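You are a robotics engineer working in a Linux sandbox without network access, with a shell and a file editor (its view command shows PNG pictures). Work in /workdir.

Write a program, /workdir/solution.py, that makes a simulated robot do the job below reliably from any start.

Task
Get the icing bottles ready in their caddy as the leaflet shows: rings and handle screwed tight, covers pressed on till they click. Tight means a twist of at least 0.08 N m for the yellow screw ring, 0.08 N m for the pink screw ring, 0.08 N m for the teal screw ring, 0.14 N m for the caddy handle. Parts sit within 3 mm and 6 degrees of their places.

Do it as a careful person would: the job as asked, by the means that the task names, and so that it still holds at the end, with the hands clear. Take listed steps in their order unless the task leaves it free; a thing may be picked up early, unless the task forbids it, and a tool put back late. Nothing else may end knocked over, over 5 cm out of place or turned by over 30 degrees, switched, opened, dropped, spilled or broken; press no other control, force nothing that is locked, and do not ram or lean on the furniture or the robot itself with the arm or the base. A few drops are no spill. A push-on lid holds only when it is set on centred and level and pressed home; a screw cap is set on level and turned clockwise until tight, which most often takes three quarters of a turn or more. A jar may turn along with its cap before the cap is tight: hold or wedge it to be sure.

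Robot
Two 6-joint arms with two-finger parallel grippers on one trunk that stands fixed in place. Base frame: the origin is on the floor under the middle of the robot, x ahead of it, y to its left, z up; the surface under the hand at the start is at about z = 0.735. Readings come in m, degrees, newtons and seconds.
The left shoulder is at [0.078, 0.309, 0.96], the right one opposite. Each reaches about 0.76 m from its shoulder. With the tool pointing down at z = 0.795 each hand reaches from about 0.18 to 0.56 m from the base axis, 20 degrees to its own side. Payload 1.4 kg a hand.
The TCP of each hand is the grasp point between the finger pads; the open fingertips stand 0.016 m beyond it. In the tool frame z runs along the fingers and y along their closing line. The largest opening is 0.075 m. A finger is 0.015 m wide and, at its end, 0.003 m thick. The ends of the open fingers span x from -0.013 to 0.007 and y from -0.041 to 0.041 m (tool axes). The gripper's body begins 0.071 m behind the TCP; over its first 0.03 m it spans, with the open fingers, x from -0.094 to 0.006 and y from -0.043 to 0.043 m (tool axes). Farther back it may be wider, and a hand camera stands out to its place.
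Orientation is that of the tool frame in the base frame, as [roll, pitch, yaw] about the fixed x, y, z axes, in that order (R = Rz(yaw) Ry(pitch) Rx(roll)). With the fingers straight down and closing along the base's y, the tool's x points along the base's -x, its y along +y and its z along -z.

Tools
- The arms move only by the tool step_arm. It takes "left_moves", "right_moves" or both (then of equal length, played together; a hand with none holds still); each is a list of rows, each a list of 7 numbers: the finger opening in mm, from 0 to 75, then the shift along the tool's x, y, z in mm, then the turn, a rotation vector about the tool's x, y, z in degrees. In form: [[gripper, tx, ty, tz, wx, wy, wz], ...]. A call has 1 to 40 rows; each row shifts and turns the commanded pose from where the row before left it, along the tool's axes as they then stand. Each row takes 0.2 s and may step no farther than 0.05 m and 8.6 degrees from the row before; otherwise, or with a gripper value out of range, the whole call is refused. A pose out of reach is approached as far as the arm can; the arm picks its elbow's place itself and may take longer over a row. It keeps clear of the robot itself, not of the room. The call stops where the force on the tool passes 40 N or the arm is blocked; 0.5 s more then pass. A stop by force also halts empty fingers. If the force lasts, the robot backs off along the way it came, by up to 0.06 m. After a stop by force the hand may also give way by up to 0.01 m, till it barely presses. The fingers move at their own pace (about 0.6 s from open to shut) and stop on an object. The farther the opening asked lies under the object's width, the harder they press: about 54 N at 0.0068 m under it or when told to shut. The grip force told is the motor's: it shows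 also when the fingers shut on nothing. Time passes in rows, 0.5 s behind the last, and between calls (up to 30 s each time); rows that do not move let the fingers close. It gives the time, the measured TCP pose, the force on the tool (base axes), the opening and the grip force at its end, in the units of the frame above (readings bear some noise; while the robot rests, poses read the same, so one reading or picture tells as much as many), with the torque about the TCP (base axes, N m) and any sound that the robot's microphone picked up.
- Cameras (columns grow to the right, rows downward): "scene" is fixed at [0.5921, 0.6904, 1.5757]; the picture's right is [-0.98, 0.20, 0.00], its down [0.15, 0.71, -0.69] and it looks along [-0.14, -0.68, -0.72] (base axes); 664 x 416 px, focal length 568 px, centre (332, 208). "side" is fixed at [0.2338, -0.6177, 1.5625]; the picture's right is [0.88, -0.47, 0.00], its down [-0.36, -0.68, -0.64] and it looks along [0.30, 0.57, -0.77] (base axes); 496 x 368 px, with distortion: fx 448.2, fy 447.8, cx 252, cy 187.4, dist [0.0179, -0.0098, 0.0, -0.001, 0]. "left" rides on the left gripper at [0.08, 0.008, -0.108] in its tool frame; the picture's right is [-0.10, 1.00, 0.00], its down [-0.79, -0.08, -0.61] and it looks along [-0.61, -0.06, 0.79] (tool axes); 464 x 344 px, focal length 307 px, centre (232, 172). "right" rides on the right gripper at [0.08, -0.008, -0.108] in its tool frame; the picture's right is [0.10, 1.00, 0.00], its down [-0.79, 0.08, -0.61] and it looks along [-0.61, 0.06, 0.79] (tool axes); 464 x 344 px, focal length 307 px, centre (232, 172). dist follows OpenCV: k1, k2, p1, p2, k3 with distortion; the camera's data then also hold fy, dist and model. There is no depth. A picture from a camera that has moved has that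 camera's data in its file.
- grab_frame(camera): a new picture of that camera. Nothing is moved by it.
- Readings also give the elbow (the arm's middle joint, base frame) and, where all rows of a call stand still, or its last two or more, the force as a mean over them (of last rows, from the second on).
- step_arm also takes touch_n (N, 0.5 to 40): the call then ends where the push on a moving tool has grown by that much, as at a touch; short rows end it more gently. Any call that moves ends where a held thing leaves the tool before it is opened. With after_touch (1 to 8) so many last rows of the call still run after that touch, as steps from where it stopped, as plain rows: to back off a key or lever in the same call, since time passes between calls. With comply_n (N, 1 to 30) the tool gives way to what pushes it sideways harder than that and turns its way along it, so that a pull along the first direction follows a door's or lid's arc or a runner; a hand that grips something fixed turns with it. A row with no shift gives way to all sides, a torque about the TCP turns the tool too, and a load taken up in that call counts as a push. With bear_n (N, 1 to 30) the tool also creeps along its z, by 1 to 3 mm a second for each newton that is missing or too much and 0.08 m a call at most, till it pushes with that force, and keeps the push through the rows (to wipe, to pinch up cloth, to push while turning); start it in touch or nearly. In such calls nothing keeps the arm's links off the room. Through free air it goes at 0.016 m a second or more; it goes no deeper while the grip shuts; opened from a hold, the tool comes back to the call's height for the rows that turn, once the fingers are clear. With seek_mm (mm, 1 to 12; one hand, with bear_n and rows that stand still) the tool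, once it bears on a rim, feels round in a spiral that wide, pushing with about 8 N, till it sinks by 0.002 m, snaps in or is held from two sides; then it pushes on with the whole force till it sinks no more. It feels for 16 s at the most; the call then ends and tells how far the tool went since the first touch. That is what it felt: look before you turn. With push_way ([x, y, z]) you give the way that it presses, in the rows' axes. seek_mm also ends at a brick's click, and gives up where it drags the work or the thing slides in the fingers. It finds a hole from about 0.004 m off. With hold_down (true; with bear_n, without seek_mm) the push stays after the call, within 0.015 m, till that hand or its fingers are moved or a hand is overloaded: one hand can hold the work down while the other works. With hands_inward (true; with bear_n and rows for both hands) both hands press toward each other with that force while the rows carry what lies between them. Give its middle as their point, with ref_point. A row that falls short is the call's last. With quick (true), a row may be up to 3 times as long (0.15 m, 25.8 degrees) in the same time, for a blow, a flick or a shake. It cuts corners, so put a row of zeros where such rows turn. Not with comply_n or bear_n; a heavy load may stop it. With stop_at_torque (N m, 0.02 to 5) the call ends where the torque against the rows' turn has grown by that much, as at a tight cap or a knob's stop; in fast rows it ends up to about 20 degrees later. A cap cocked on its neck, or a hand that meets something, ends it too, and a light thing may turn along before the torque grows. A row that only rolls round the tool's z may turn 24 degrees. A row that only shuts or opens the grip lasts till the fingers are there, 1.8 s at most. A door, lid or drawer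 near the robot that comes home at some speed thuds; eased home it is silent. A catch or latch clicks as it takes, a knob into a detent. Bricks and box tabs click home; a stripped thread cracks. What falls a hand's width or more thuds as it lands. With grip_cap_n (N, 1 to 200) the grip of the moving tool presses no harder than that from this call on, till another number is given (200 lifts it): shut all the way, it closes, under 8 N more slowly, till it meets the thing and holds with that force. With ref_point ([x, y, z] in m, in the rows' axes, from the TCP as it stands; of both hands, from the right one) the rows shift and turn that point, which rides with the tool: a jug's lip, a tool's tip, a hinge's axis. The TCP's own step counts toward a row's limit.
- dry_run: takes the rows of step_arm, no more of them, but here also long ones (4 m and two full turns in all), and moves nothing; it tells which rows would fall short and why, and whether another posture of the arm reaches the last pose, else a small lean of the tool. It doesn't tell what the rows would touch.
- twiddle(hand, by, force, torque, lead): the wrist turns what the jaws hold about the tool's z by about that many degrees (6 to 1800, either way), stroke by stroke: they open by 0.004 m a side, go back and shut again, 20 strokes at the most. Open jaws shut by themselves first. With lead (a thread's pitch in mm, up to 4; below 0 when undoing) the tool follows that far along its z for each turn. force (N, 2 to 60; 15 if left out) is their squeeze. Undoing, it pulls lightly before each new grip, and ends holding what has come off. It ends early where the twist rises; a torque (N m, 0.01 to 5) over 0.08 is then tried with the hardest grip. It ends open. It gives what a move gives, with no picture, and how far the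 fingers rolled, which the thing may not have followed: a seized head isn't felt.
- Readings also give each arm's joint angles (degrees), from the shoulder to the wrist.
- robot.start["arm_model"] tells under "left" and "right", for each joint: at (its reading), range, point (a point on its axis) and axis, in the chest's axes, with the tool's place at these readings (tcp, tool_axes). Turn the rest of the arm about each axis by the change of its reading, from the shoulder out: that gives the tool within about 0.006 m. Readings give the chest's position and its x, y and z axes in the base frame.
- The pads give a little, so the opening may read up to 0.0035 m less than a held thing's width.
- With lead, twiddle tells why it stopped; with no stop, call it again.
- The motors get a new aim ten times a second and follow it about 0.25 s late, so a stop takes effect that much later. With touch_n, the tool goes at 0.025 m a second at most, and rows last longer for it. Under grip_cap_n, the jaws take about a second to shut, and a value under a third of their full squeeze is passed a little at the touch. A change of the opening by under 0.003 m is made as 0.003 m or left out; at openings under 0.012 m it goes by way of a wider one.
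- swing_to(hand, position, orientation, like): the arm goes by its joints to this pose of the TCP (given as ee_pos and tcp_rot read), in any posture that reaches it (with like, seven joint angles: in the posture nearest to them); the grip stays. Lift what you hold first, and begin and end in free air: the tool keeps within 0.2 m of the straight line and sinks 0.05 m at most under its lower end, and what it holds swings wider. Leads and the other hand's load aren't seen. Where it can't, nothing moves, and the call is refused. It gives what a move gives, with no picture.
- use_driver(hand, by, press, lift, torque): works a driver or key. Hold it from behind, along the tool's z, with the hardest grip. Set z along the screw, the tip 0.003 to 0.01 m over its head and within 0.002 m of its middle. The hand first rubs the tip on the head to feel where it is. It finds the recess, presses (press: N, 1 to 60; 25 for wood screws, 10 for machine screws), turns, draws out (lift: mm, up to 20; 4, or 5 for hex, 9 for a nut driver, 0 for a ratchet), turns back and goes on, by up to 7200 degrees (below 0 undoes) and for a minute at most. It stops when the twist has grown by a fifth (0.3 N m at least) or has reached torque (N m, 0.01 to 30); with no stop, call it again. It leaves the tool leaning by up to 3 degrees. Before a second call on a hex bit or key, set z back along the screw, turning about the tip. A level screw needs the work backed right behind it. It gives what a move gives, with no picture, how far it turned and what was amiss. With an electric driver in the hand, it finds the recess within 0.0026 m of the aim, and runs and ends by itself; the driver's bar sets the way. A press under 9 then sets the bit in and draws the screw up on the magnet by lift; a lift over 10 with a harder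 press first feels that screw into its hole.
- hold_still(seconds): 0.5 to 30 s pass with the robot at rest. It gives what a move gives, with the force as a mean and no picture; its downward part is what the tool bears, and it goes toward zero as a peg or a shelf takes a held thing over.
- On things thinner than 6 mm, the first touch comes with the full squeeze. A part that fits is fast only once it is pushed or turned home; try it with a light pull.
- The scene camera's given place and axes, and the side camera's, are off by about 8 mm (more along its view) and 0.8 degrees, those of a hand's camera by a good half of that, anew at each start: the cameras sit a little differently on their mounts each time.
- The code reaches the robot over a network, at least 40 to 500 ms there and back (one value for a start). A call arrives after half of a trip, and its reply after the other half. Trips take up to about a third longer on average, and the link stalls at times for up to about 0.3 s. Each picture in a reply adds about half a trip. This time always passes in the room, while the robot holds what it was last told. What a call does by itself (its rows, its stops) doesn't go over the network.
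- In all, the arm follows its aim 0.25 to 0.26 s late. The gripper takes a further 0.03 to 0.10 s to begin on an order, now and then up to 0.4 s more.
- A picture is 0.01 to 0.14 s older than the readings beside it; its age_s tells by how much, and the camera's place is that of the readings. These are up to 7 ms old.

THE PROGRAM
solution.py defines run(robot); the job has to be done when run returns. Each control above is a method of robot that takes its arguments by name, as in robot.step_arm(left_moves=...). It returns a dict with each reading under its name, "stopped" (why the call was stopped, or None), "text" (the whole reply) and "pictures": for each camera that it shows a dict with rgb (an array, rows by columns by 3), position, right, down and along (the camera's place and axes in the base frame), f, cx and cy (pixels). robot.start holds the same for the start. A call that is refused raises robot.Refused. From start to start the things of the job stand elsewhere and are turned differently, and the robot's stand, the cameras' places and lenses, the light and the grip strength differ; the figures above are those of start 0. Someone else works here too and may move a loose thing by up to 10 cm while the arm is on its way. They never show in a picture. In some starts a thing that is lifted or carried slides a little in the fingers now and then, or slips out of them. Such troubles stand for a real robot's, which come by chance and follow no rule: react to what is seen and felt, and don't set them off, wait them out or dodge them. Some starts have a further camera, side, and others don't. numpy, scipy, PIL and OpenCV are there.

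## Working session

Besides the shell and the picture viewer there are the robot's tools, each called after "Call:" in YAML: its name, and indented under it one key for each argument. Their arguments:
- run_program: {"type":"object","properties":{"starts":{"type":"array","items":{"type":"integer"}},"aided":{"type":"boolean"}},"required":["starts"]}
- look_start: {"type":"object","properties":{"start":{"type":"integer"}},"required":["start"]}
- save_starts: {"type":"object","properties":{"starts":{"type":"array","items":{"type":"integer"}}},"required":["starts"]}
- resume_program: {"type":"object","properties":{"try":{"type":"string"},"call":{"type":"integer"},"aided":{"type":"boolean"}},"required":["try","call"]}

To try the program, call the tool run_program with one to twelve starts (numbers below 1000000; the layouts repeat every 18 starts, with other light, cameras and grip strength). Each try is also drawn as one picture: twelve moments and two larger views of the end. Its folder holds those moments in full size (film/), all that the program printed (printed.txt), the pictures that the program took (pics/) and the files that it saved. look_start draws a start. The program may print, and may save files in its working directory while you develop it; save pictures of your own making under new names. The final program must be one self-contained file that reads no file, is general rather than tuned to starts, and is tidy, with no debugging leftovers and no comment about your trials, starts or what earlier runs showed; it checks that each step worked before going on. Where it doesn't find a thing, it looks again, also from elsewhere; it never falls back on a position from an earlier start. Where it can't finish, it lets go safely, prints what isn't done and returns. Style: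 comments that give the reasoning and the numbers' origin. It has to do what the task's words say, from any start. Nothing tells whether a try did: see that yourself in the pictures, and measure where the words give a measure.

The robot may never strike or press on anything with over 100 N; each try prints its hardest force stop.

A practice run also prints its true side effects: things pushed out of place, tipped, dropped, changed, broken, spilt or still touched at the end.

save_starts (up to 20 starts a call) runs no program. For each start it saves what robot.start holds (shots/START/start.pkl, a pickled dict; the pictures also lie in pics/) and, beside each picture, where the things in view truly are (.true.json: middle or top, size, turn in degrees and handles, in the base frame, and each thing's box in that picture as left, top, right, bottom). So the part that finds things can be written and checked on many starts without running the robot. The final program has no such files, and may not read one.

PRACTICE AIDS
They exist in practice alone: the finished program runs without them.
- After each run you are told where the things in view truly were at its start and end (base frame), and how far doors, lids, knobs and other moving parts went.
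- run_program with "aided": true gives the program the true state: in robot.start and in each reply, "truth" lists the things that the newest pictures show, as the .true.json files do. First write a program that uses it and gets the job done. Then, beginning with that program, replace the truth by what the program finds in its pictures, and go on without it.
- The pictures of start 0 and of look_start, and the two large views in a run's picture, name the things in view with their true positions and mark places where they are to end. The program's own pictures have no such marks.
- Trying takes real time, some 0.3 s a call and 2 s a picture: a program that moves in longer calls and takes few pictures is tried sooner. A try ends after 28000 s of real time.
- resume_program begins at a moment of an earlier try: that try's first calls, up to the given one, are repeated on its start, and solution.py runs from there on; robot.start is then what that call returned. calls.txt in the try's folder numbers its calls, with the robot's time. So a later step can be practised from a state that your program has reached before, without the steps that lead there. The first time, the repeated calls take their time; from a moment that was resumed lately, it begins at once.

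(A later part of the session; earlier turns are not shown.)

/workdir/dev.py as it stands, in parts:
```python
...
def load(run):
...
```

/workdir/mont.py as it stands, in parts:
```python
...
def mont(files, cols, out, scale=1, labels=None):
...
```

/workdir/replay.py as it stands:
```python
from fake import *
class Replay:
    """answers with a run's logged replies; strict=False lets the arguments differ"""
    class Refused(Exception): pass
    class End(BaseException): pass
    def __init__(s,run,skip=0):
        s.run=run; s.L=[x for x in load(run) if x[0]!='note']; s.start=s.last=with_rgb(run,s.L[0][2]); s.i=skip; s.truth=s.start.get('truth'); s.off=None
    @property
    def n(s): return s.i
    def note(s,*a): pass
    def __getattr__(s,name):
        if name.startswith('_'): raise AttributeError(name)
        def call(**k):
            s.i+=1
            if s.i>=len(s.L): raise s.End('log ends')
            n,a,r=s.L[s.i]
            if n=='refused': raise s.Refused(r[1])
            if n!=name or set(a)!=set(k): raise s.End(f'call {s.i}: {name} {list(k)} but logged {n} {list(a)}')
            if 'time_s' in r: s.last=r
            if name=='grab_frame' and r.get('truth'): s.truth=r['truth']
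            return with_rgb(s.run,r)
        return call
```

```bash
cd /workdir && for s in 4 8 10 6; do echo "#### $s"; awk '/^== step 12/{p=1} p' runs/016_start$s/say.txt | cut -c1-210 | head -24; done
```

```text
#### 4
== step 12 handle t 2106 call 996
pick handle left lean 11 cost 5.6 rest 0
   fit@1002 han 0.34(210) fix [-0.1  0.0  0.4] | err [-1.5 -1.1 -0.2] y15 t87 foot -7
   fit@1004 han 0.39(201) fix [0.1 0.0 1.3] | err [-1.2 -1.2 -0.1] y15 t87 foot -7
  at [-0.9 -0.0 -0.3] [-2.2  0.4 -0.6]
  grip width 28.9 of 29.2 force 46.4
   fit@1009 han 0.42(189) fix [0.1 0.0 1.3] | err [-5.0 -2.3  0.8] y24 t87 foot 40
  in hand [ 3.7  0.2 -2.9 -0.0  1.4 -0.0] width 28.9 0.41
   fit@1012 han 0.37(190) fix [0.0 0.0 0.0] | err [-4.0 -3.9  3.3] y54 t88 foot 11
  in hand [ 4.1  0.3 -3.5 -0.0  1.4  0.0] width 28.9 0.36
  put down [ 0.1  0.2 -0.4] [-1.2 -0.0  4.0] [-1.6  0.9  4.3]
   fit@1016 han 0.36(209) fix [ 0.5 -0.0  1.4] | err [-1.6 -1.9 -0.1] y58 t87 foot -7
pick handle left lean 31 cost 2.5 rest None
   fit@1020 han 0.28(151) fix [-0.4  0.0  0.3] | err [-1.1 -1.4 -0.1] y58 t87 foot -7
   fit@1022 han 0.27(160) fix [-0.2 -0.2  0.7] | err [-2.0 -2.5 -0.1] y58 t87 foot -7
  at [ 0.7 -0.9 -0.1] [-1.2  0.1 -0.6]
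  grip width 28.7 of 29.2 force 45.5
   fit@1027 han 0.36(127) fix [-0.2 -0.2  0.7] | err [-1.9 -1.7  1.3] y115 t87 foot 38
  in hand [ 0.0 -0.0  2.7 -0.2  4.6  0.3] width 28.7 0.35
  watch d 0.30 angle 78 elev 16 free -6 cost 8.4 1
   fit@1035 han 0.35(115)/0.21(115) cad 0.00(0)/0.34(213) fix [-0.2 -0.0  0.3] [-0.2  0.6  0.6] | err [-1.8  1.5  1.6] y-171 t4 foot 59
  over [-1.7 -0.3 20.5 -0.3  1.1  0.6] grip [-0.9 -0.1  1.0  0.0  1.4 -0.0]
   fit@1038 han 0.34(116)/0.22(132) cad 0.00(0)/0.33(211) fix [-0.1 -0.0  0.1] [-0.1  0.3  0.5] | err [-2.9 -0.0  0.4] y-172 t5 foot 46
  over [ 0.2  1.2  7.2  0.2 -0.7  0.5] grip [ 0.6 -0.0 -0.4  0.0 -0.7 -0.0]
#### 8
== step 12 handle t 2104 call 875
pick handle left lean 11 cost 5.0 rest None
   fit@881 han 0.29(111) fix [-0.1 -0.3 -0.0] | err [-0.6 -0.3 -0.1] y32 t87 foot -7
   fit@883 han 0.09(122) fix [-0.3 -0.3 -0.2] | err [ 2.0 -2.6 -0.1] y112 t87 foot -11
  at [ 0.7 -1.5 -0.6] [-0.6 -0.4  0.6]
  grip width 28.7 of 29.2 force 53.2
   fit@888 han 0.26(99) fix [-0.3 -0.3 -0.2] | err [-1.4  0.0  2.7] y113 t87 foot 38
  in hand [-1.3 -0.0 -0.2  0.0  1.5 -0.3] width 28.7 0.25
  watch d 0.27 angle 85 elev 16 free 8 cost 6.0 1
   fit@896 han 0.28(98)/0.09(120) cad 0.00(0)/0.43(181) fix [ 0.1 -0.0 -0.1] [-0.4  0.8  0.3] | err [-5.3 -2.4  0.8] y-141 t2 foot 61
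  over [-3.8  0.3 20.9  0.0  1.2  0.3] grip [-0.6  0.1  0.8 -0.0  1.2  0.0]
   fit@899 han 0.28(99)/0.12(144) cad 0.00(0)/0.42(181) fix [ 0.1 -0.0 -0.3] [-0.2  0.5  0.3] | err [-5.0 -1.4  0.9] y-141 t3 foot 48
  over [-1.8  1.5  8.0  0.2  0.5  0.3] grip [-0.4 -0.0  0.3 -0.0  0.3  0.1]
  dropped True [ 0.3 -1.0  0.8  0.2  0.0 -0.1] [-0.2  0.8  1.4] [-4.9 -1.3 -0.2] y-142 t3 foot 41
  entered [ 1.6 -2.8  0.9 -0.7 -0.5 -0.0] [ 1.0  0.8 -1.6] [-5.0 -1.6  0.3] y-141 t4 foot 34
   fit@905 han 0.30(98)/0.12(167) cad 0.00(0)/0.40(158) fix [ 0.1 -0.1 -0.5] [0.2 0.5 0.7] | err [-4.9 -1.6  0.3] y-141 t4 foot 34
  seen [ 1.5 -2.5  1.0 -0.7 -0.7 -0.0]
   turn 50 trail 1.4 M 0.07 twist 0.14 [-2.9 -4.5  5.5] [-7.8 -2.4  4.1] y171 t3 foot 29 6] y-91 t0 foot 0 
  regrip left lean 30 angle 120 cost 2.1
   fit@915 han 0.27(136) fix [-0.0  1.8 -1.0] | err [-7.9 -2.6  4.8] y171 t0 foot 30
   fit@917 han 0.41(180) fix [ 0.2  3.8 -1.9] | err [-7.8 -1.5  4.8] y171 t0 foot 30
  at [ 0.1  1.0 -3.4] [0.1 0.5 0.1]
   turn 170 trail -0.1 M -0.01 twist -0.01 [-1.2  1.6  0.2] [0.8 9.1 3.6] y51 t1 foot 30 6] y-91 t0 foot 0 
   turn 290 trail -0.0 M 0.05 twist 0.02 [1.7 1.3 0.3] [9.8 3.1 3.2] y-67 t8 foot 28 6] y-91 t0 foot 0 
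#### 10
== step 12 handle t 1887 call 843
pick handle left lean 11 cost 3.7 rest None
   fit@849 han 0.21(125) fix [ 0.1 -0.3 -0.1] | err [ 0.7 -0.3 -0.3] y80 t87 foot -7
   fit@851 han 0.14(134) fix [ 0.1 -0.3 -0.1] | err [ 0.7 -0.3 -0.3] y80 t87 foot -7
  at [ 1.2 -1.8  1.8] [-1.1  2.0  0.9]
  grip width 28.8 of 29.2 force 55.3
   fit@856 han 0.29(110) fix [ 0.1 -0.3 -0.1] | err [-2.2  0.2  2.2] y100 t87 foot 42
  in hand [-0.5 -0.1 -2.5  0.2  2.3 -0.6] width 28.8 0.29
  watch d 0.27 angle 92 elev 16 free 7 cost 6.2 1
   fit@863 han 0.33(107)/0.18(131) cad 0.00(0)/0.43(186) fix [-0.2  0.1  0.3] [-0.6  0.9  0.2] | err [-4.2  2.1  3.2] y-177 t2 foot 57
  over [-5.1  2.3 19.9  0.2  2.0  0.0] grip [-1.0  0.0  1.3 -0.0  1.9  0.1]
   fit@866 han 0.29(106)/0.19(157) cad 0.00(0)/0.42(184) fix [-0.4  0.2  0.4] [-0.4  0.6  0.2] | err [-4.0  2.1  3.1] y-177 t4 foot 45
  over [-1.3  1.6  7.8  0.2  0.5 -0.1] grip [-0.3 -0.0  0.5 -0.0  0.0  0.0]
  dropped False [ 1.1 -1.6 -2.0 -0.3  0.3 -0.1] [ 0.8 -0.6 -0.6] [-4.8  1.6  2.3] y-177 t4 foot 35
  entered [ 1.4 -1.3 -0.3 -0.3 -0.3 -0.0] [ 0.0  0.1 -1.8] [-5.3  1.8  2.4] y-177 t5 foot 30
   fit@877 han 0.25(107)/0.18(180) cad 0.00(0)/0.39(159) fix [-0.2  0.2  0.6] [-0.5  0.4  0.3] | err [-5.2  2.0  2.0] y-177 t5 foot 30
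  seen [ 1.4 -0.2 -0.8 -0.1 -0.4  0.1]
   turn 50 trail 0.6 M 0.02 twist 0.05 [-1.4 -0.4  1.3] [-6.0  4.1  3.6] y134 t5 foot 29 1] y-88 t0 foot 0 
  regrip left lean 35 angle 120 cost 2.4
   fit@891 han 0.04(144) fix [0.1 0.2 0.0] | err [32.1  9.3 73.6] y58 t87 foot 20
TROUBLE the handle is not where it was [None, None] [32.1  9.3 73.6] y58 t87 foot 20
  regrip left lean 35 angle 120 cost 2.4
   fit@896 han 0.04(151) fix [-0.1  0.2 -0.0] | err [31.6  9.2 73.5] y58 t87 foot 20
TROUBLE the handle is not where it was [None, None] [31.6  9.2 73.5] y58 t87 foot 20
#### 6
== step 12 handle t 2099 call 810
pick handle left lean 36 cost 5.7 rest None
   fit@816 han 0.20(164) fix [ 0.0 -0.0  0.4] | err [-2.1  2.6 -0.2] y-58 t87 foot -7
   fit@818 han 0.18(164) fix [-0.3 -0.1  0.6] | err [-2.4  2.0 -0.2] y-58 t87 foot -7
  at [0.4 0.1 0.9] [-0.5 -0.1  1.4]
  grip width 28.8 of 29.2 force 45.3
   fit@825 han 0.30(143) fix [-0.3 -0.1  0.6] | err [-1.9  1.3  0.4] y-2 t87 foot 38
  in hand [ 1.6  0.0 -0.8  0.1  0.1 -0.2] width 28.8 0.30
  watch d 0.27 angle 88 elev 10 free 8 cost 6.1 1
   fit@832 han 0.38(140)/0.37(166) cad 0.00(0)/0.35(191) fix [0.3 0.0 0.5] [-0.3  0.6 -0.0] | err [-1.4  0.7  2.6] y-157 t0 foot 57
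  over [ 0.9 -0.2 18.0  0.1 -0.0 -0.3] grip [-0.9 -0.0  1.4  0.0 -0.3  0.0]
   fit@835 han 0.34(140)/0.43(177) cad 0.00(0)/0.35(191) fix [ 0.7 -0.5  0.8] [-0.4  0.5  0.3] | err [-0.7  0.7  0.7] y-157 t0 foot 49
  over [ 0.4 -0.2  8.1 -0.0 -0.2 -0.3] grip [-0.1 -0.0  0.2  0.0 -0.2  0.0]
  dropped True [ 0.2 -0.7 -1.2  0.4  0.3 -0.1] [-0.3  0.4 -0.1] [0.1 0.9 0.4] y-157 t1 foot 39
  entered [ 0.9 -0.5  0.7 -0.1 -0.1  0.5] [-1.2  0.8 -0.3] [-0.1  1.7 -0.3] y-156 t0 foot 35
   fit@841 han 0.28(140)/0.39(189) cad 0.00(0)/0.33(168) fix [ 0.2 -1.1  0.6] [-0.3  0.6  0.7] | err [-0.0  0.8  0.2] y-156 t0 foot 35
  seen [-0.3 -1.4  1.2 -0.3  0.3  0.4]
   turn 50 trail 0.1 M 0.05 twist 0.04 [1.3 1.2 0.0] [-0.4  1.7 -1.2] y154 t0 foot 35 9] y-90 t0 foot 0 
  regrip left lean 25 angle 120 cost 1.9
   fit@852 han 0.33(158) fix [0.6 0.3 1.4] | err [-0.5  1.3 -0.6] y154 t0 foot 35
   fit@854 han 0.32(190) fix [0.6 0.6 2.1] | err [-1.0  1.0 -1.0] y154 t0 foot 35
  at [-0.3 -1.0  1.4] [-0.4  0.8  0.3]
   turn 170 trail 0.9 M 0.03 twist 0.08 [-0.5  0.2  0.7] [-0.9  1.2 -0.6] y35 t0 foot 35 9] y-90 t0 foot 0 
   turn 290 trail 0.7 M 0.06 twist 0.08 [-1.2  0.6  1.0] [-0.9  1.2 -1.1] y-84 t0 foot 34 9] y-90 t0 foot 0 
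```

```bash
cd /workdir && cat mont.py | head -20; cat crop.py | head; ls runs/016_start8/fits | tail -20; python3 mont.py tmp/m.jpg 2 runs/016_start8/fits/0899_*.jpg runs/016_start10/fits/0866_*.jpg
```

```text
import sys, numpy as np
from PIL import Image, ImageDraw
def mont(files, cols, out, scale=1, labels=None):
    ims=[Image.open(f).convert('RGB') if isinstance(f,str) else Image.fromarray(f) for f in files]
    ims=[im.resize((int(im.width*scale),int(im.height*scale)),Image.LANCZOS) for im in ims]
    w=max(i.width for i in ims); h=max(i.height for i in ims)
    rows=(len(ims)+cols-1)//cols
    M=Image.new('RGB',(w*cols,h*rows))
    for k,im in enumerate(ims):
        d=ImageDraw.Draw(im)
        lab=labels[k] if labels else (files[k][-30:] if isinstance(files[k],str) else str(k))
        d.text((3,3),lab,fill=(255,0,0))
        M.paste(im,((k%cols)*w,(k//cols)*h))
    M.save(out)
if __name__=='__main__':
    mont(sys.argv[4:],int(sys.argv[2]),sys.argv[1],float(sys.argv[3]))
from dev import *
def crop(run,name,w=200,out=390):
    im=np.array(Image.open(f'/workdir/runs/{run}/fits/{name}.jpg')).astype(int)
    m=(im[...,0]>200)&(im[...,1]<70)&(im[...,2]<70); y,x=np.nonzero(m)
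    if not len(x): return np.zeros((out,out,3),'uint8')
    cx,cy=(x.min()+x.max())/2,(y.min()+y.max())/2; w=max(w,np.ptp(x)+40,np.ptp(y)+40); s=out/w
    return cv2.warpAffine(im.astype('uint8'),np.array([[s,0,-(cx-w/2)*s],[0,s,-(cy-w/2)*s]]),(out,out),flags=cv2.INTER_CUBIC)
if __name__=='__main__':
    A=[a.split(':') for a in sys.argv[1:]]
    mont([crop(r,n if '_' in n else '%04d_0'%int(n)) for r,n in A],4,'/workdir/tmp/a.png',1,sys.argv[1:])
0875_0.jpg
0875_1.jpg
0881_0.jpg
0883_0.jpg
0888_0.jpg
0896_0.jpg
0896_1.jpg
0899_0.jpg
0899_1.jpg
0905_0.jpg
0905_1.jpg
0915_0.jpg
0917_0.jpg
0937_0.jpg
0945_0.jpg
0951_0.jpg
0956_0.jpg
0962_0.jpg
0967_0.jpg
0973_0.jpgTraceback (most recent call last):
  File "/workdir/mont.py", line 16, in <module>
    mont(sys.argv[4:],int(sys.argv[2]),sys.argv[1],float(sys.argv[3]))
                                                   ~~~~~^^^^^^^^^^^^^
ValueError: could not convert string to float: 'runs/016_start8/fits/0899_0.jpg'
```

```bash
cd /workdir && python3 mont.py tmp/m.jpg 2 0.9 runs/016_start8/fits/0899_*.jpg runs/016_start10/fits/0866_*.jpg
```

```text
(no output)
```

View /workdir/tmp/m.jpg

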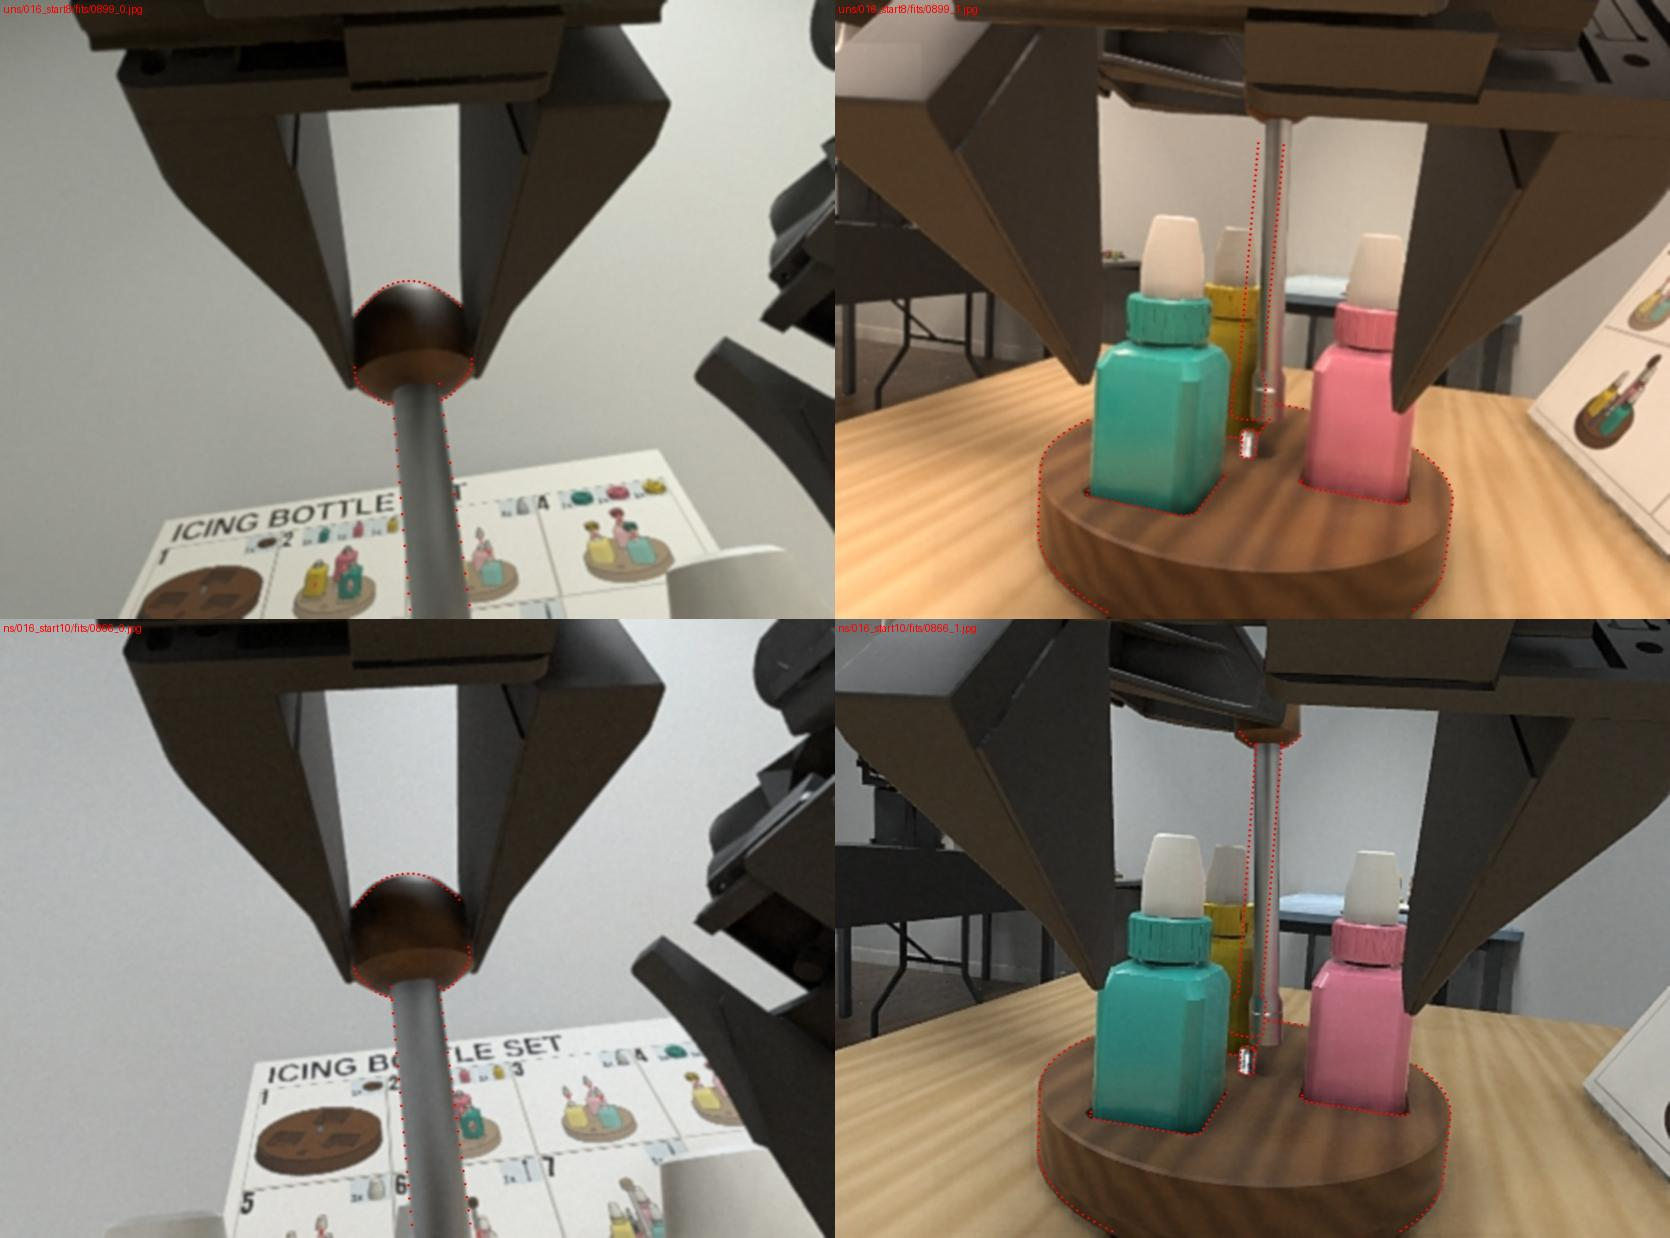

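```bash
cd /workdir && for s in 11 3; do echo "#### $s"; awk '/^== step 12/{p=1} p' runs/016_start$s/say.txt | cut -c1-190 | head -34; done
```

```text
#### 11
== step 12 handle t 2308 call 939
pick handle left lean 29 cost 3.0 rest None
   fit@943 han 0.27(144) fix [-0.1  0.1  0.5] | err [ 0.6  2.6 -0.2] y-105 t87 foot -7
   fit@945 han 0.30(150) fix [-0.5  0.1  1.0] | err [-0.1  2.5 -0.1] y-105 t87 foot -7
  at [ 0.3 -0.1 -0.7] [2.0 0.9 0.0]
  grip width 28.9 of 29.2 force 46.5
   fit@950 han 0.29(128) fix [-0.5  0.1  1.0] | err [-0.8  0.8  2.2] y-83 t87 foot 39
  in hand [ 1.1 -0.1 -0.3  0.4  0.8 -0.7] width 28.9 0.28
  watch d 0.27 angle 96 elev 16 free 9 cost 5.8 1
   fit@959 han 0.37(128)/0.41(138) cad 0.00(0)/0.44(194) fix [ 0.3 -0.0  0.9] [-0.2  0.7  0.6] | err [-2.0  1.1  1.1] y178 t1 foot 60
  over [ 4.4 -0.5 20.6 -0.6 -1.3 -0.3] grip [-1.6  0.1 -0.2  0.0 -1.5 -0.1]
   fit@962 han 0.34(127)/0.44(153) cad 0.00(0)/0.44(194) fix [ 0.5 -0.1  1.5] [-0.1  0.6  0.8] | err [-1.0  1.9 -0.8] y178 t0 foot 49
  over [ 0.2  2.4  7.6  0.0  0.0 -0.3] grip [-0.1  0.0  0.3  0.1  0.2 -0.1]
  dropped True [ 1.0 -0.7  0.4 -0.4  0.4  0.1] [-0.4  0.1 -0.1] [-0.8  1.4 -0.1] y178 t1 foot 42
  entered [ 7.3 -5.1  7.5 -0.7 -1.2  0.2] [-0.6  0.1 -1.5] [-0.8  1.3 -0.6] y178 t1 foot 42
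   fit@972 han 0.32(127)/0.42(165) cad 0.00(0)/0.42(179) fix [ 0.3 -0.1  1.8] [0.1 0.8 1.2] | err [-0.3  1.2 -0.5] y178 t1 foot 42
  seen [ 7.0 -4.5  7.5 -0.6 -1.1  0.2]
  NO ENTRY
   fit@975 han 0.35(127)/0.42(157) cad 0.00(0)/0.43(184) fix [-0.2  0.1  2.2] [0.3 0.7 1.0] | err [-0.7  1.9 -0.7] y178 t1 foot 46
  over [ 6.4 -3.4  4.7 -0.5 -1.1  0.2] grip [ 0.2  0.0 -0.6 -0.0 -0.1  0.1]
   fit@978 han 0.37(128)/0.43(157) cad 0.00(0)/0.44(191) fix [-0.2  0.1  2.8] [0.4 0.7 0.9] | err [-0.8  1.6 -1.2] y179 t0 foot 47
  over [ 0.8 -0.1  5.2 -0.2 -0.2  0.3] grip [ 0.1  0.0 -0.3 -0.0 -0.2 -0.0]
  dropped True [ 0.0 -1.5  0.5 -0.1  0.2 -0.1] [ 0.4 -0.3  0.6] [-0.0  1.1 -0.8] y178 t1 foot 42
  entered [ 7.2 -3.1  7.0 -0.3 -1.2  0.1] [-0.2  0.5 -1.4] [ 0.1  0.6 -0.9] y178 t1 foot 42
   fit@987 han 0.35(128)/0.42(166) cad 0.00(0)/0.44(179) fix [-0.4  0.3  3.4] [0.5 0.7 1.1] | err [ 0.1  1.0 -1.0] y178 t1 foot 42
  seen [ 6.4 -2.2  6.9 -0.2 -0.8  0.2]
  NO ENTRY
   fit@990 han 0.40(129)/0.47(150) cad 0.00(0)/0.43(188) fix [-0.8  0.5  3.7] [0.6 0.7 1.0] | err [-0.6  1.0 -0.9] y178 t1 foot 48
  over [ 5.6 -0.8  6.4 -0.1 -0.9  0.3] grip [ 0.3  0.0 -0.7 -0.0 -0.1  0.1]
   fit@993 han 0.40(131)/0.45(150) cad 0.00(0)/0.43(194) fix [-1.0  0.6  4.0] [0.7 0.5 0.8] | err [-0.6  1.9 -0.6] y178 t1 foot 49
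  over [-1.3  1.4  6.6  0.3  0.3 -0.0] grip [ 0.2  0.0 -0.3  0.0  0.1  0.0]
  dropped True [-0.9 -0.3  0.2  0.3  0.6 -0.1] [-0.8  1.3  0.9] [ 0.2  2.2 -1.0] y178 t1 foot 42
  entered [ 5.5 -4.3  6.8 -0.4 -1.2  0.3] [ 0.6 -1.3  0.2] [-0.0  2.0 -1.0] y178 t1 foot 42
   fit@999 han 0.40(131)/0.42(166) cad 0.00(0)/0.42(175) fix [-0.8  0.6  4.4] [0.5 0.4 1.0] | err [-0.0  2.0 -1.4] y178 t1 foot 42
#### 3
== step 12 handle t 2013 call 784
pick handle left lean 34 cost 7.0 rest 0
   fit@789 han 0.32(101) fix [-0.1  0.1  0.3] | err [-0.9  0.2 -0.1] y119 t87 foot -7
   fit@791 han 0.27(110) fix [-0.5  0.1  1.0] | err [-2.2  2.6 -0.1] y119 t87 foot -7
  at [-1.2 -4.8 -0.5] [ 0.0 -0.8  0.6]
  grip width 28.6 of 29.2 force 53.2
   fit@796 han 0.26(92) fix [-0.5  0.1  1.0] | err [-2.2  2.7  0.5] y40 t88 foot 31
  in hand [-1.9  0.1  2.1 -0.2  0.5 -0.3] width 28.6 0.25
   fit@803 han 0.13(92) fix [0.0 0.0 0.0] | err [-1.4  5.9 -0.0] y17 t88 foot 3
   fit@803 han 0.15(93) fix [0.0 0.0 0.0] | err [-2.5 10.5 -1.9] y17 t88 foot 3
   fit@803 han 0.15(96) fix [0.0 0.0 0.0] | err [-1.5  4.3 -2.3] y17 t88 foot 3
   fit@803 han 0.09(76) fix [0.0 0.0 0.0] | err [-1.5  7.0 10.8] y17 t88 foot 3
   fit@803 han 0.13(86) fix [0.0 0.0 0.0] | err [-0.8  2.5 -0.4] y17 t88 foot 3
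   fit@803 han 0.12(89) fix [0.0 0.0 0.0] | err [-1.9  8.5  0.0] y17 t88 foot 3
   fit@803 han 0.11(89) fix [0.0 0.0 0.0] | err [ -1.7   4.1 -13.3] y17 t88 foot 3
  in hand [-1.9  0.1  1.7 -0.1 -0.6 -0.2] width 28.6 0.14
  put down [0.3 1.1 0.8] [-1.8  3.1  1.7] [-0.5  1.3  2.7]
   fit@807 han 0.05(98) fix [ 0.2 -0.1  0.1] | err [ 8.4  4.7 -0.2] y180 t87 foot -11
TROUBLE the handle is not where it was [None, None] [ 8.4  4.7 -0.2] y180 t87 foot -11
  find handle [('0.55', 0, array([280.5, -87.9, 746.9])), ('0.10', 0, array([197.1,  19.4, 746.7])), ('0.10', 0, array([367.7, 376.5, 746.7]))] [ 8.4  4.7 -0.2] y180 t87 foot -11
pick handle right lean 31 cost 2.4 rest None
   fit@822 han 0.18(153) fix [ 0.1 -0.0  0.3] | err [ 0.7 -1.6 -0.1] y180 t87 foot -11
   fit@824 han 0.18(154) fix [-0.2 -0.2  0.6] | err [ 1.1 -1.2 -0.0] y180 t87 foot -11
  at [1.2 0.6 1.6] [-1.1 -0.4  0.9]
  grip width 28.8 of 29.2 force 52.2
   fit@829 han 0.39(134) fix [-0.2 -0.2  0.6] | err [ 1.0 -2.1  1.6] y163 t84 foot 27
  in hand [ 1.5  0.1 -1.6 -0.4 -3.7  0.5] width 28.6 0.38
  watch d 0.30 angle 102 elev 28 free 16 cost 5.1 1
   fit@837 han 0.57(132)/0.31(138) cad 0.44(231)/0.00(0) fix [-0.6 -0.7 -0.2] [ 0.1 -0.2  0.3] | err [-0.2  3.7  3.6] y-104 t1 foot 55
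  over [ 9.1 -0.6 18.1 -0.6 -3.8 -0.1] grip [ 2.8 -0.0  1.4  0.3 -3.8 -0.4]
   fit@840 han 0.55(141)/0.30(145) cad 0.44(232)/0.00(0) fix [-0.5 -0.7 -0.3] [-0.0 -0.8  0.3] | err [-1.0  1.8  3.5] y-104 t4 foot 46
  over [-2.3  0.6  8.8 -0.0  0.1  0.1] grip [ 0.5 -0.0 -1.4  0.0  0.2 -0.1]
  dropped False [ 2.4 -1.7  3.8 -0.2 -0.3  0.1] [-0.9 -0.6  0.0] [-0.3  0.7  2.5] y-103 t4 foot 41
  entered [11.8 -3.0 10.2 -0.3 -2.0 -0.6] [-0.7  0.0 -1.4] [1.6 4.6 2.3] y-104 t5 foot 41
```

```bash
cd /workdir && cat dev.py; cat ck.py; python3 - <<'E'
from dev import *
L=load('016_start11')
for n,k,r in L:
    if n not in('note','refused') and r.get('n') in (964,967,968,969,970,971,972):
        print(n,r['n'],[t for t in r.get('truth') or [] if 'handle' in t['name']])
E
```

```text
import pickle,sys,json,glob,os
os.environ.setdefault('OMP_NUM_THREADS','1')
import numpy as np, cv2
from PIL import Image
from mont import mont
np.set_printoptions(precision=3,suppress=True,linewidth=170)
def lib(*names):
    g={'__name__':'sol'}
    for f in sorted(glob.glob('/workdir/src/[a-z]_*.py'))+['/workdir/src/%s.py'%n for n in names]: exec(compile(open(f).read(),f,'exec'),g)
    return g
def load(run):
    out=[]
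    with open(f'/workdir/runs/{run}/log.pkl','rb') as f:
        try:
            while True: out.append(pickle.load(f))
        except (EOFError,pickle.UnpicklingError): pass
    files={}
    for p in sorted(glob.glob(f'/workdir/runs/{run}/pics/*.png'),key=lambda p:int(os.path.basename(p).split('_')[0])): files.setdefault(p.split('_')[-1][:-4],[]).append(p)
    for x in out:
        if x[0] not in('note','refused'):
            for c,d in x[2].get('pictures',{}).items():
                if files.get(c): d['file']=files[c].pop(0)
    return out
def with_rgb(run,r):
    r=dict(r); r['pictures']={c:dict(d,rgb=np.array(Image.open(d['file']).convert('RGB'))) for c,d in r.get('pictures',{}).items()}
    return r
def runs(n): return sorted((os.path.basename(p) for p in glob.glob('/workdir/runs/%03d_*'%n)),key=lambda s:int(s.split('start')[1]))
def overlay(G,pic,bodies,others=(),box=None,out=640,flip=True,gamma=1.0,focus=None,pad=24):
    pts=[];foc=[]; box=tuple(box) if isinstance(box,np.ndarray) else box
    for b in bodies:
        P,N,K=G['outline'](pic,b,others)
        if len(P):
            pts.append(pic.project(G['apply'](b.T,P))[0])
            if focus is None or b in focus: foc.append(pts[-1])
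    pts=np.vstack(pts) if pts else np.zeros((0,2))
    if box=='auto' and foc:
        foc=np.vstack(foc); lo,hi=foc.min(0),foc.max(0); m=(lo+hi)/2; w=max(hi-lo)+pad; box=(m[0]-w/2,m[1]-w/2,w,w)
    if box is None or box=='auto': box=(0,0,*pic.size)
    s=out/box[2]
    M=np.array([[s,0,-box[0]*s],[0,s,-box[1]*s]])
    im=cv2.warpAffine(np.ascontiguousarray((255*(pic.rgb/255.)**gamma).astype('uint8')),M,(out,int(box[3]*s)),flags=cv2.INTER_CUBIC)
    for p in pts:
        q=(p-box[:2])*s
        if np.abs(q).max()<5000: cv2.circle(im,(int(q[0]*16),int(q[1]*16)),12,(255,0,0),-1,cv2.LINE_AA,4)
    return np.ascontiguousarray(im[::-1,::-1]) if flip else im
from replay import *
G=lib('spy'); globals().update({k:v for k,v in G.items() if not k.startswith('__') and k not in('load','runs')})
_L={}
def ck(run,i):
    """room at a checkpoint with the two last pictures"""
    f=glob.glob(f'/workdir/runs/{run}/ck{i:02d}_*')[0]; n=int(f.split('_')[-1][:-4]); room=undump(f,None)
    if run not in _L: _L[run]={x[2]['n']:x for x in load(run) if x[0] not in('note','refused')}
    pics=[]
    for arm in room.arms:
        r=[_L[run][k][2] for k in (n-1,n) if arm.hand in _L[run][k][2].get('pictures',{})][-1]
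        pics.append(Picture(with_rgb(run,r)['pictures'][arm.hand],Rider(arm.camera,arm.tool),[arm.tool],arm.gain))
    for p in room.parts: p.shape=shape_of(p.kind,p.colour)
    return room,pics,r.get('truth')
def mark(im,pic,pts,box,out,col):
    s=out/box[2]
    for p in pic.project(pts)[0]:
        q=(p-box[:2])*s; q=np.array(im.shape[1::-1])-1-q
        if np.abs(q).max()<5000: cv2.circle(im,(int(q[0]*16),int(q[1]*16)),12,col,-1,cv2.LINE_AA,4)
def boxof(pic,pts,pad=14):
    uv=pic.project(pts)[0]; lo,hi=uv.min(0),uv.max(0); m=(lo+hi)/2; w=max(hi-lo)+pad; return np.array([m[0]-w/2,m[1]-w/2,w,w])
step_arm 964 [{'name': 'caddy handle', 'centre': [0.486, 0.031, 0.868], 'size': [0.03, 0.03, 0.163], 'yaw': 178.0, 'tilt': 1, 'foot_top_z': [0.786, 0.949]}]
step_arm 967 [{'name': 'caddy handle', 'centre': [0.487, 0.031, 0.868], 'size': [0.03, 0.03, 0.163], 'yaw': 178.0, 'tilt': 1, 'foot_top_z': [0.786, 0.95]}]
step_arm 968 [{'name': 'caddy handle', 'centre': [0.485, 0.032, 0.858], 'size': [0.03, 0.03, 0.163], 'yaw': 178.0, 'tilt': 1, 'foot_top_z': [0.777, 0.94]}]
step_arm 969 [{'name': 'caddy handle', 'centre': [0.489, 0.028, 0.859], 'size': [0.03, 0.03, 0.163], 'yaw': 178.0, 'tilt': 1, 'foot_top_z': [0.777, 0.94]}]
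step_arm 970 [{'name': 'caddy handle', 'centre': [0.489, 0.028, 0.859], 'size': [0.03, 0.03, 0.163], 'yaw': 178.0, 'tilt': 1, 'foot_top_z': [0.777, 0.941]}]
grab_frame 971 [{'name': 'caddy handle', 'centre': [0.489, 0.028, 0.859], 'size': [0.03, 0.03, 0.163], 'yaw': 178.0, 'tilt': 1, 'foot_top_z': [0.777, 0.941]}]
grab_frame 972 [{'name': 'caddy handle', 'centre': [0.489, 0.028, 0.859], 'size': [0.03, 0.03, 0.163], 'yaw': 178.0, 'tilt': 1, 'foot_top_z': [0.777, 0.941]}]
```

```bash
cd /workdir && python3 - <<'E'
from PIL import Image
import glob
fs=['runs/016_start11/fits/%04d_1.jpg'%n for n in (962,972,978,987)]
from mont import mont
mont(fs,2,'tmp/m.jpg',0.9)
E
```

```text
(no output)
```

View /workdir/tmp/m.jpg

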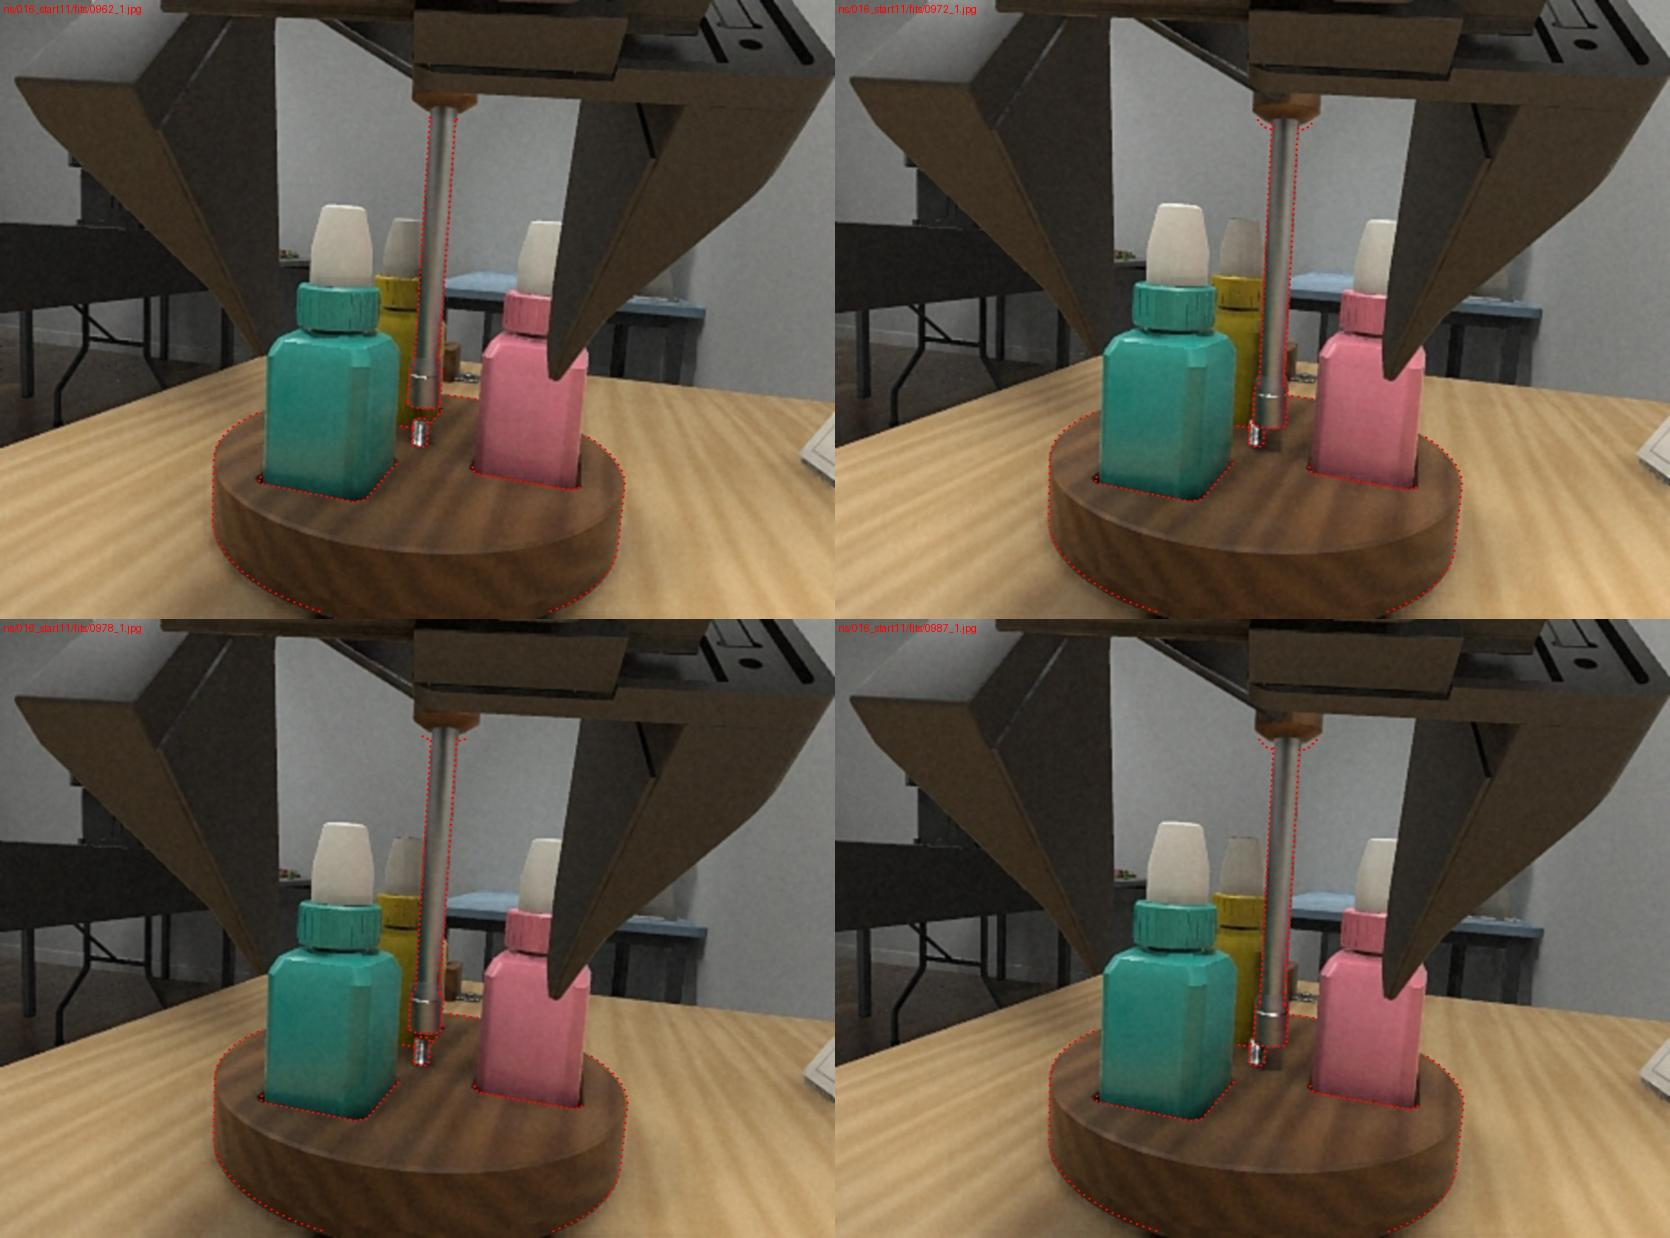

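```bash
cd /workdir && echo "### 11 ring"; awk '/^== step 8/{p=1} p' runs/016_start11/say.txt | cut -c1-200 | sed -n 1,32p | grep -v "^   fit.*rin [0-9.()]* fix"; echo "### 9 nozzle"; awk '/^== step 3/{p=1} /^== step 4/{p=0} p' runs/016_start9/say.txt | cut -c1-200 | (head -22; echo ...; tail -22)
```

```text
### 11 ring
== step 8 teal ring t 1617 call 665
pick teal ring right lean 36 cost 1.8 rest None
  at [-0.9 -0.5 -2.5] [-2.2 -1.1  0.3]
  grip width 31.9 of 32.4 force 21.4
  in hand [ 2.8  0.2  1.5 -0.3  0.6  0.2] width 31.9 0.49
  watch d 0.27 angle 124 elev 10 free 20 cost 5.2 1
   fit@683 rin 0.60(42)/0.61(141) cad 0.35(4)/0.50(55) bot 0.47(93)/0.56(88) noz 0.57(60)/0.39(127) fix [-0.5  0.4 -0.5] [0.1 0.8 0.4] | err [-0.7 -0.2 -0.2] y57 t1 foot 149
  over [-3.7  3.8 13.8  0.8  0.7  1.0] grip [-0.3  0.1  0.5 -0.2  0.0  0.2]
   fit@686 rin 0.53(55)/0.56(141) cad 0.34(4)/0.58(117) bot 0.45(93)/0.57(104) noz 0.59(53)/0.43(99) fix [-0.2  0.1 -0.4] [ 0.3 -0.1  0.1] | err [-1.0  0.2  0.1] y57 t2 foot 137
  over [-6.3  1.8  2.1  0.2  0.9  0.9] grip [ 0.0 -0.0 -0.0  0.0  0.0  0.0]
   fit@689 rin 0.57(41)/0.59(141) cad 0.36(4)/0.58(90) bot 0.44(93)/0.54(99) noz 0.59(55)/0.45(108) fix [-0.2 -0.2 -0.4] [ 0.2 -0.5  0.2] | err [-0.9  0.1  0.2] y56 t1 foot 138
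  over [-1.5 -0.1  3.2  0.1  0.1  0.2] grip [ 0.0  0.0 -0.1 -0.0 -0.1  0.0]
  entered [-0.8 -0.7  1.4 -0.1  0.1  0.1] [ 0.3 -0.5  1.8] [-1.1 -0.7 -0.3] y54 t1 foot 100
   fit@694 rin 0.51(44)/0.50(101) cad 0.37(5)/0.59(131) bot 0.49(85)/0.63(105) noz 0.65(13)/0.61(50) fix [-0.1 -0.6 -0.4] [-1.0 -0.3 -0.4] | err [-1.2 -0.0 -0.9] y54 t1 foot 100
  seen [-0.1  0.5  0.6  0.7 -0.8  0.1]
   turn 50 trail 0.3 M 0.04 twist 0.04 [-0.1  0.3 -0.0] [-0.8 -0.1 -0.7] y4 t0 foot 100 .5] y86 t0 foot 8 
  regrip right lean 15 angle 150 cost 1.5
   fit@705 rin 0.43(115) bot 0.55(79) noz 0.50(39) fix [-0.2  0.4  0.4] | err [-0.9  0.8 -1.1] y4 t0 foot 100
   fit@707 rin 0.04(109) bot 0.13(89) noz 0.07(46) fix [-0.1  1.0  0.4] | err [-6.6  1.0 -2.4] y6 t4 foot 100
TROUBLE the teal ring is not where it was [None, None] [-6.6  1.0 -2.4] y6 t4 foot 100
  regrip right lean 15 angle 150 cost 1.5
   fit@712 rin 0.45(115) bot 0.58(80) noz 0.57(39) fix [-0.4  0.2  0.1] | err [-0.9  0.2 -1.3] y6 t0 foot 100
   fit@714 rin 0.06(110) bot 0.10(87) noz 0.09(45) fix [-0.4  0.8 -0.0] | err [-7.2 -0.4 -2.5] y6 t4 foot 100
TROUBLE the teal ring is not where it was [None, None] [-7.2 -0.4 -2.5] y6 t4 foot 100
  regrip right lean 15 angle 150 cost 1.5
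   fit@719 rin 0.43(115) bot 0.57(79) noz 0.50(40) fix [-0.3  0.1  0.2] | err [ 0.0  0.3 -1.2] y6 t0 foot 100
   fit@721 rin 0.06(118) bot 0.08(87) noz 0.08(44) fix [-0.2  0.8 -0.0] | err [-7.6  0.4 -2.5] y6 t4 foot 100
TROUBLE the teal ring is not where it was [None, None] [-7.6  0.4 -2.5] y6 t4 foot 100
  regrip right lean 15 angle 150 cost 1.5
### 9 nozzle
== step 3 nozzle t 394 call 224
pick nozzle right lean 40 cost 2.1 rest None
   fit@226 noz 0.47(135) fix [ 0.5 -0.1  0.7] | err [-0.4 -1.2 -0.1] y-49 t0 foot 0
   fit@228 noz 0.57(114) fix [ 0.7 -0.1  0.9] | err [-0.2 -1.1 -0.1] y-49 t0 foot 0
  at [ 0.8 -0.4  1.3] [-0.8 -0.2  0.8]
  grip width 17.5 of 17.9 force 26.8
   fit@233 noz 0.50(68) fix [ 0.7 -0.1  0.9] | err [-2.5 -1.7 -0.0] y-40 t1 foot 48
  in hand [-4.2 -0.1  1.6 -0.1  2.3  0.1] width 17.5 0.46
  lead 0 [1.5 inf]
  watch d 0.30 angle 92 elev 16 free 24 cost 4.3 1
   fit@242 noz 0.12(29)/0.51(70) cad 0.35(74)/0.00(0) bot 0.29(108)/0.42(141) fix [ 0.3  0.4 -0.2] [ 0.2 -0.8 -0.2] | err [-2.8 -4.4  0.1] y-40 t12 foot 126
  over [ 1.6 -1.1 17.4 -1.2  1.3  0.0] grip [ 0.3 -0.1 -0.2  0.0  1.5 -0.0]
   fit@245 noz 0.16(28)/0.48(74) cad 0.35(74)/0.00(0) bot 0.28(108)/0.37(132) fix [ 0.4  0.2 -0.1] [ 0.2 -1.0 -0.5] | err [-3.5 -5.1 -0.6] y-40 t13 foot 115
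  over [-1.8 -3.1  6.4 -1.9  2.6 -0.6] grip [ 0.8 -0.0 -0.6  0.0  2.3 -0.0]
   fit@248 noz 0.19(29)/0.46(76) cad 0.36(74)/0.00(0) bot 0.29(100)/0.45(117) fix [ 0.3 -0.1  0.0] [-0.3 -0.6 -0.9] | err [-3.2 -6.1 -1.1] y-39 t16 foot 111
  over [-3.6 -0.0  2.8 -2.0  1.8  0.2] grip [ 0.7 -0.1 -0.5  0.1  2.0 -0.1]
   fit@251 noz 0.27(29)/0.47(76) cad 0.31(74)/0.00(0) bot 0.26(108)/0.42(128) fix [ 0.6 -0.2  0.1] [-1.0 -1.4 -1.1] | err [-4.6 -4.7 -1.2] y-40 t19 foot 119
  over [ 2.6  2.2  9.7 -0.3  0.6 -0.2] grip [ 0.2 -0.0 -0.0  0.1  1.1 -0.1]
  dropped True [ 0.2  0.3  1.6 -0.8  1.3 -0.2] [-0.7  0.3  1.6] [-4.7 -4.6 -0.7] y-39 t18 foot 110
  slid [ 4.5  3.3  3.6  0.6 -0.9  0.2] [-1.9 -1.3 -0.5] [-3.8 -5.5 -0.0] y-39 t11 foot 103
  entered [ 1.8  1.4  3.7  0.5 -0.6  0.0] [ 1.3  1.3 -0.6] [-4.4 -5.4  0.1] y-39 t10 foot 103
   fit@257 noz 0.32(29)/0.51(55) cad 0.36(76)/0.00(0) bot 0.28(87)/0.27(136) fix [ 0.8 -0.7  0.5] [-1.2 -1.3 -0.3] | err [-3.2 -5.2 -0.1] y-39 t10 foot 103
...
[ 0.7  0.3  0.2  1.1  0.2 -0.2] [-0.6 -0.4  0.7] [-0.6 -5.0 -1.0] y-29 t27 foot 110
  slid [ 3.6  3.2  2.2 -0.0 -0.7  0.1] [-2.5 -0.5  0.1] [-0.3 -4.2  0.8] y-28 t17 foot 102
  entered [ 3.1  2.3  2.0  0.5 -0.9  0.2] [ 1.0  1.5 -0.1] [-0.6 -4.3 -0.4] y-28 t17 foot 102
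   fit@367 noz 0.43(32)/0.32(79) cad 0.37(74)/0.00(0) bot 0.32(90)/0.35(151) fix [ 0.5 -0.6  0.8] [-3.0 -1.7  2.2] | err [-0.8 -4.1 -0.8] y-28 t17 foot 102
  seen [ 3.9  3.6  1.6  0.9 -1.2 -0.4]
  NO ENTRY
   fit@370 noz 0.31(33)/0.38(79) cad 0.34(74)/0.00(0) bot 0.30(109)/0.35(144) fix [ 0.6 -0.2  0.7] [-3.8 -1.9  1.5] | err [-0.3 -3.5  0.0] y-28 t17 foot 119
  over [ 5.3  4.2  9.3 -5.6  6.7 -0.6] grip [-0.5 -0.0  0.0 -0.0  0.8  0.0]
   fit@373 noz 0.38(34)/0.36(81) cad 0.35(74)/0.00(0) bot 0.34(104)/0.29(149) fix [ 0.5 -0.3  0.6] [-3.2 -1.8  2.0] | err [-0.5 -4.6 -1.5] y-28 t26 foot 113
  over [-0.1  0.3  3.7 -0.9  1.0  0.4] grip [ 0.4 -0.0 -0.1  0.1  0.9 -0.1]
  dropped True [-0.8 -1.0  0.4 -1.1  1.3  0.2] [-1.3 -1.3  1.6] [-1.5 -3.4 -0.9] y-28 t25 foot 110
  slid [ 2.2  1.8  4.1  0.3 -1.1 -0.0] [-1.9 -0.9  0.6] [-0.4 -4.5 -0.2] y-28 t18 foot 104
  entered [ 0.6  1.4  2.4  0.5 -0.7  0.4] [ 0.2 -0.2 -0.7] [-0.8 -4.2  0.0] y-27 t18 foot 103
   fit@380 noz 0.34(34)/0.25(99) cad 0.37(74)/0.00(0) bot 0.32(87)/0.30(143) fix [ 0.4 -0.3  0.7] [-3.3 -1.7  2.6] | err [-0.7 -4.0 -0.1] y-27 t18 foot 103
  seen [ 2.1  3.3  2.1 -0.0 -0.5 -0.0]
  watch d 0.30 angle 99 elev 16 free 24 cost 3.2 0
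   fit@384 noz 0.12(53)/0.09(105) cad 0.35(74)/0.00(0) bot 0.33(87)/0.33(3) fix [ 0.4 -0.3  0.8] [-3.5 -1.7  2.6] | err [-136.3  155.3  103.5] y57 t0 foot 0
  final [ 0.8  0.9  0.9  1.1  0.5 -0.0] 0.10 [-136.3  155.3  103.5] y57 t0 foot 0
```

```bash
cd /workdir && python3 crop.py 016_start9:0233_0 016_start9:0242_0 016_start9:0242_1 016_start9:0251_0 016_start9:0251_1 016_start9:0257_0 016_start11:0705_0 016_start11:0707_0
```

```text
(no output)
```

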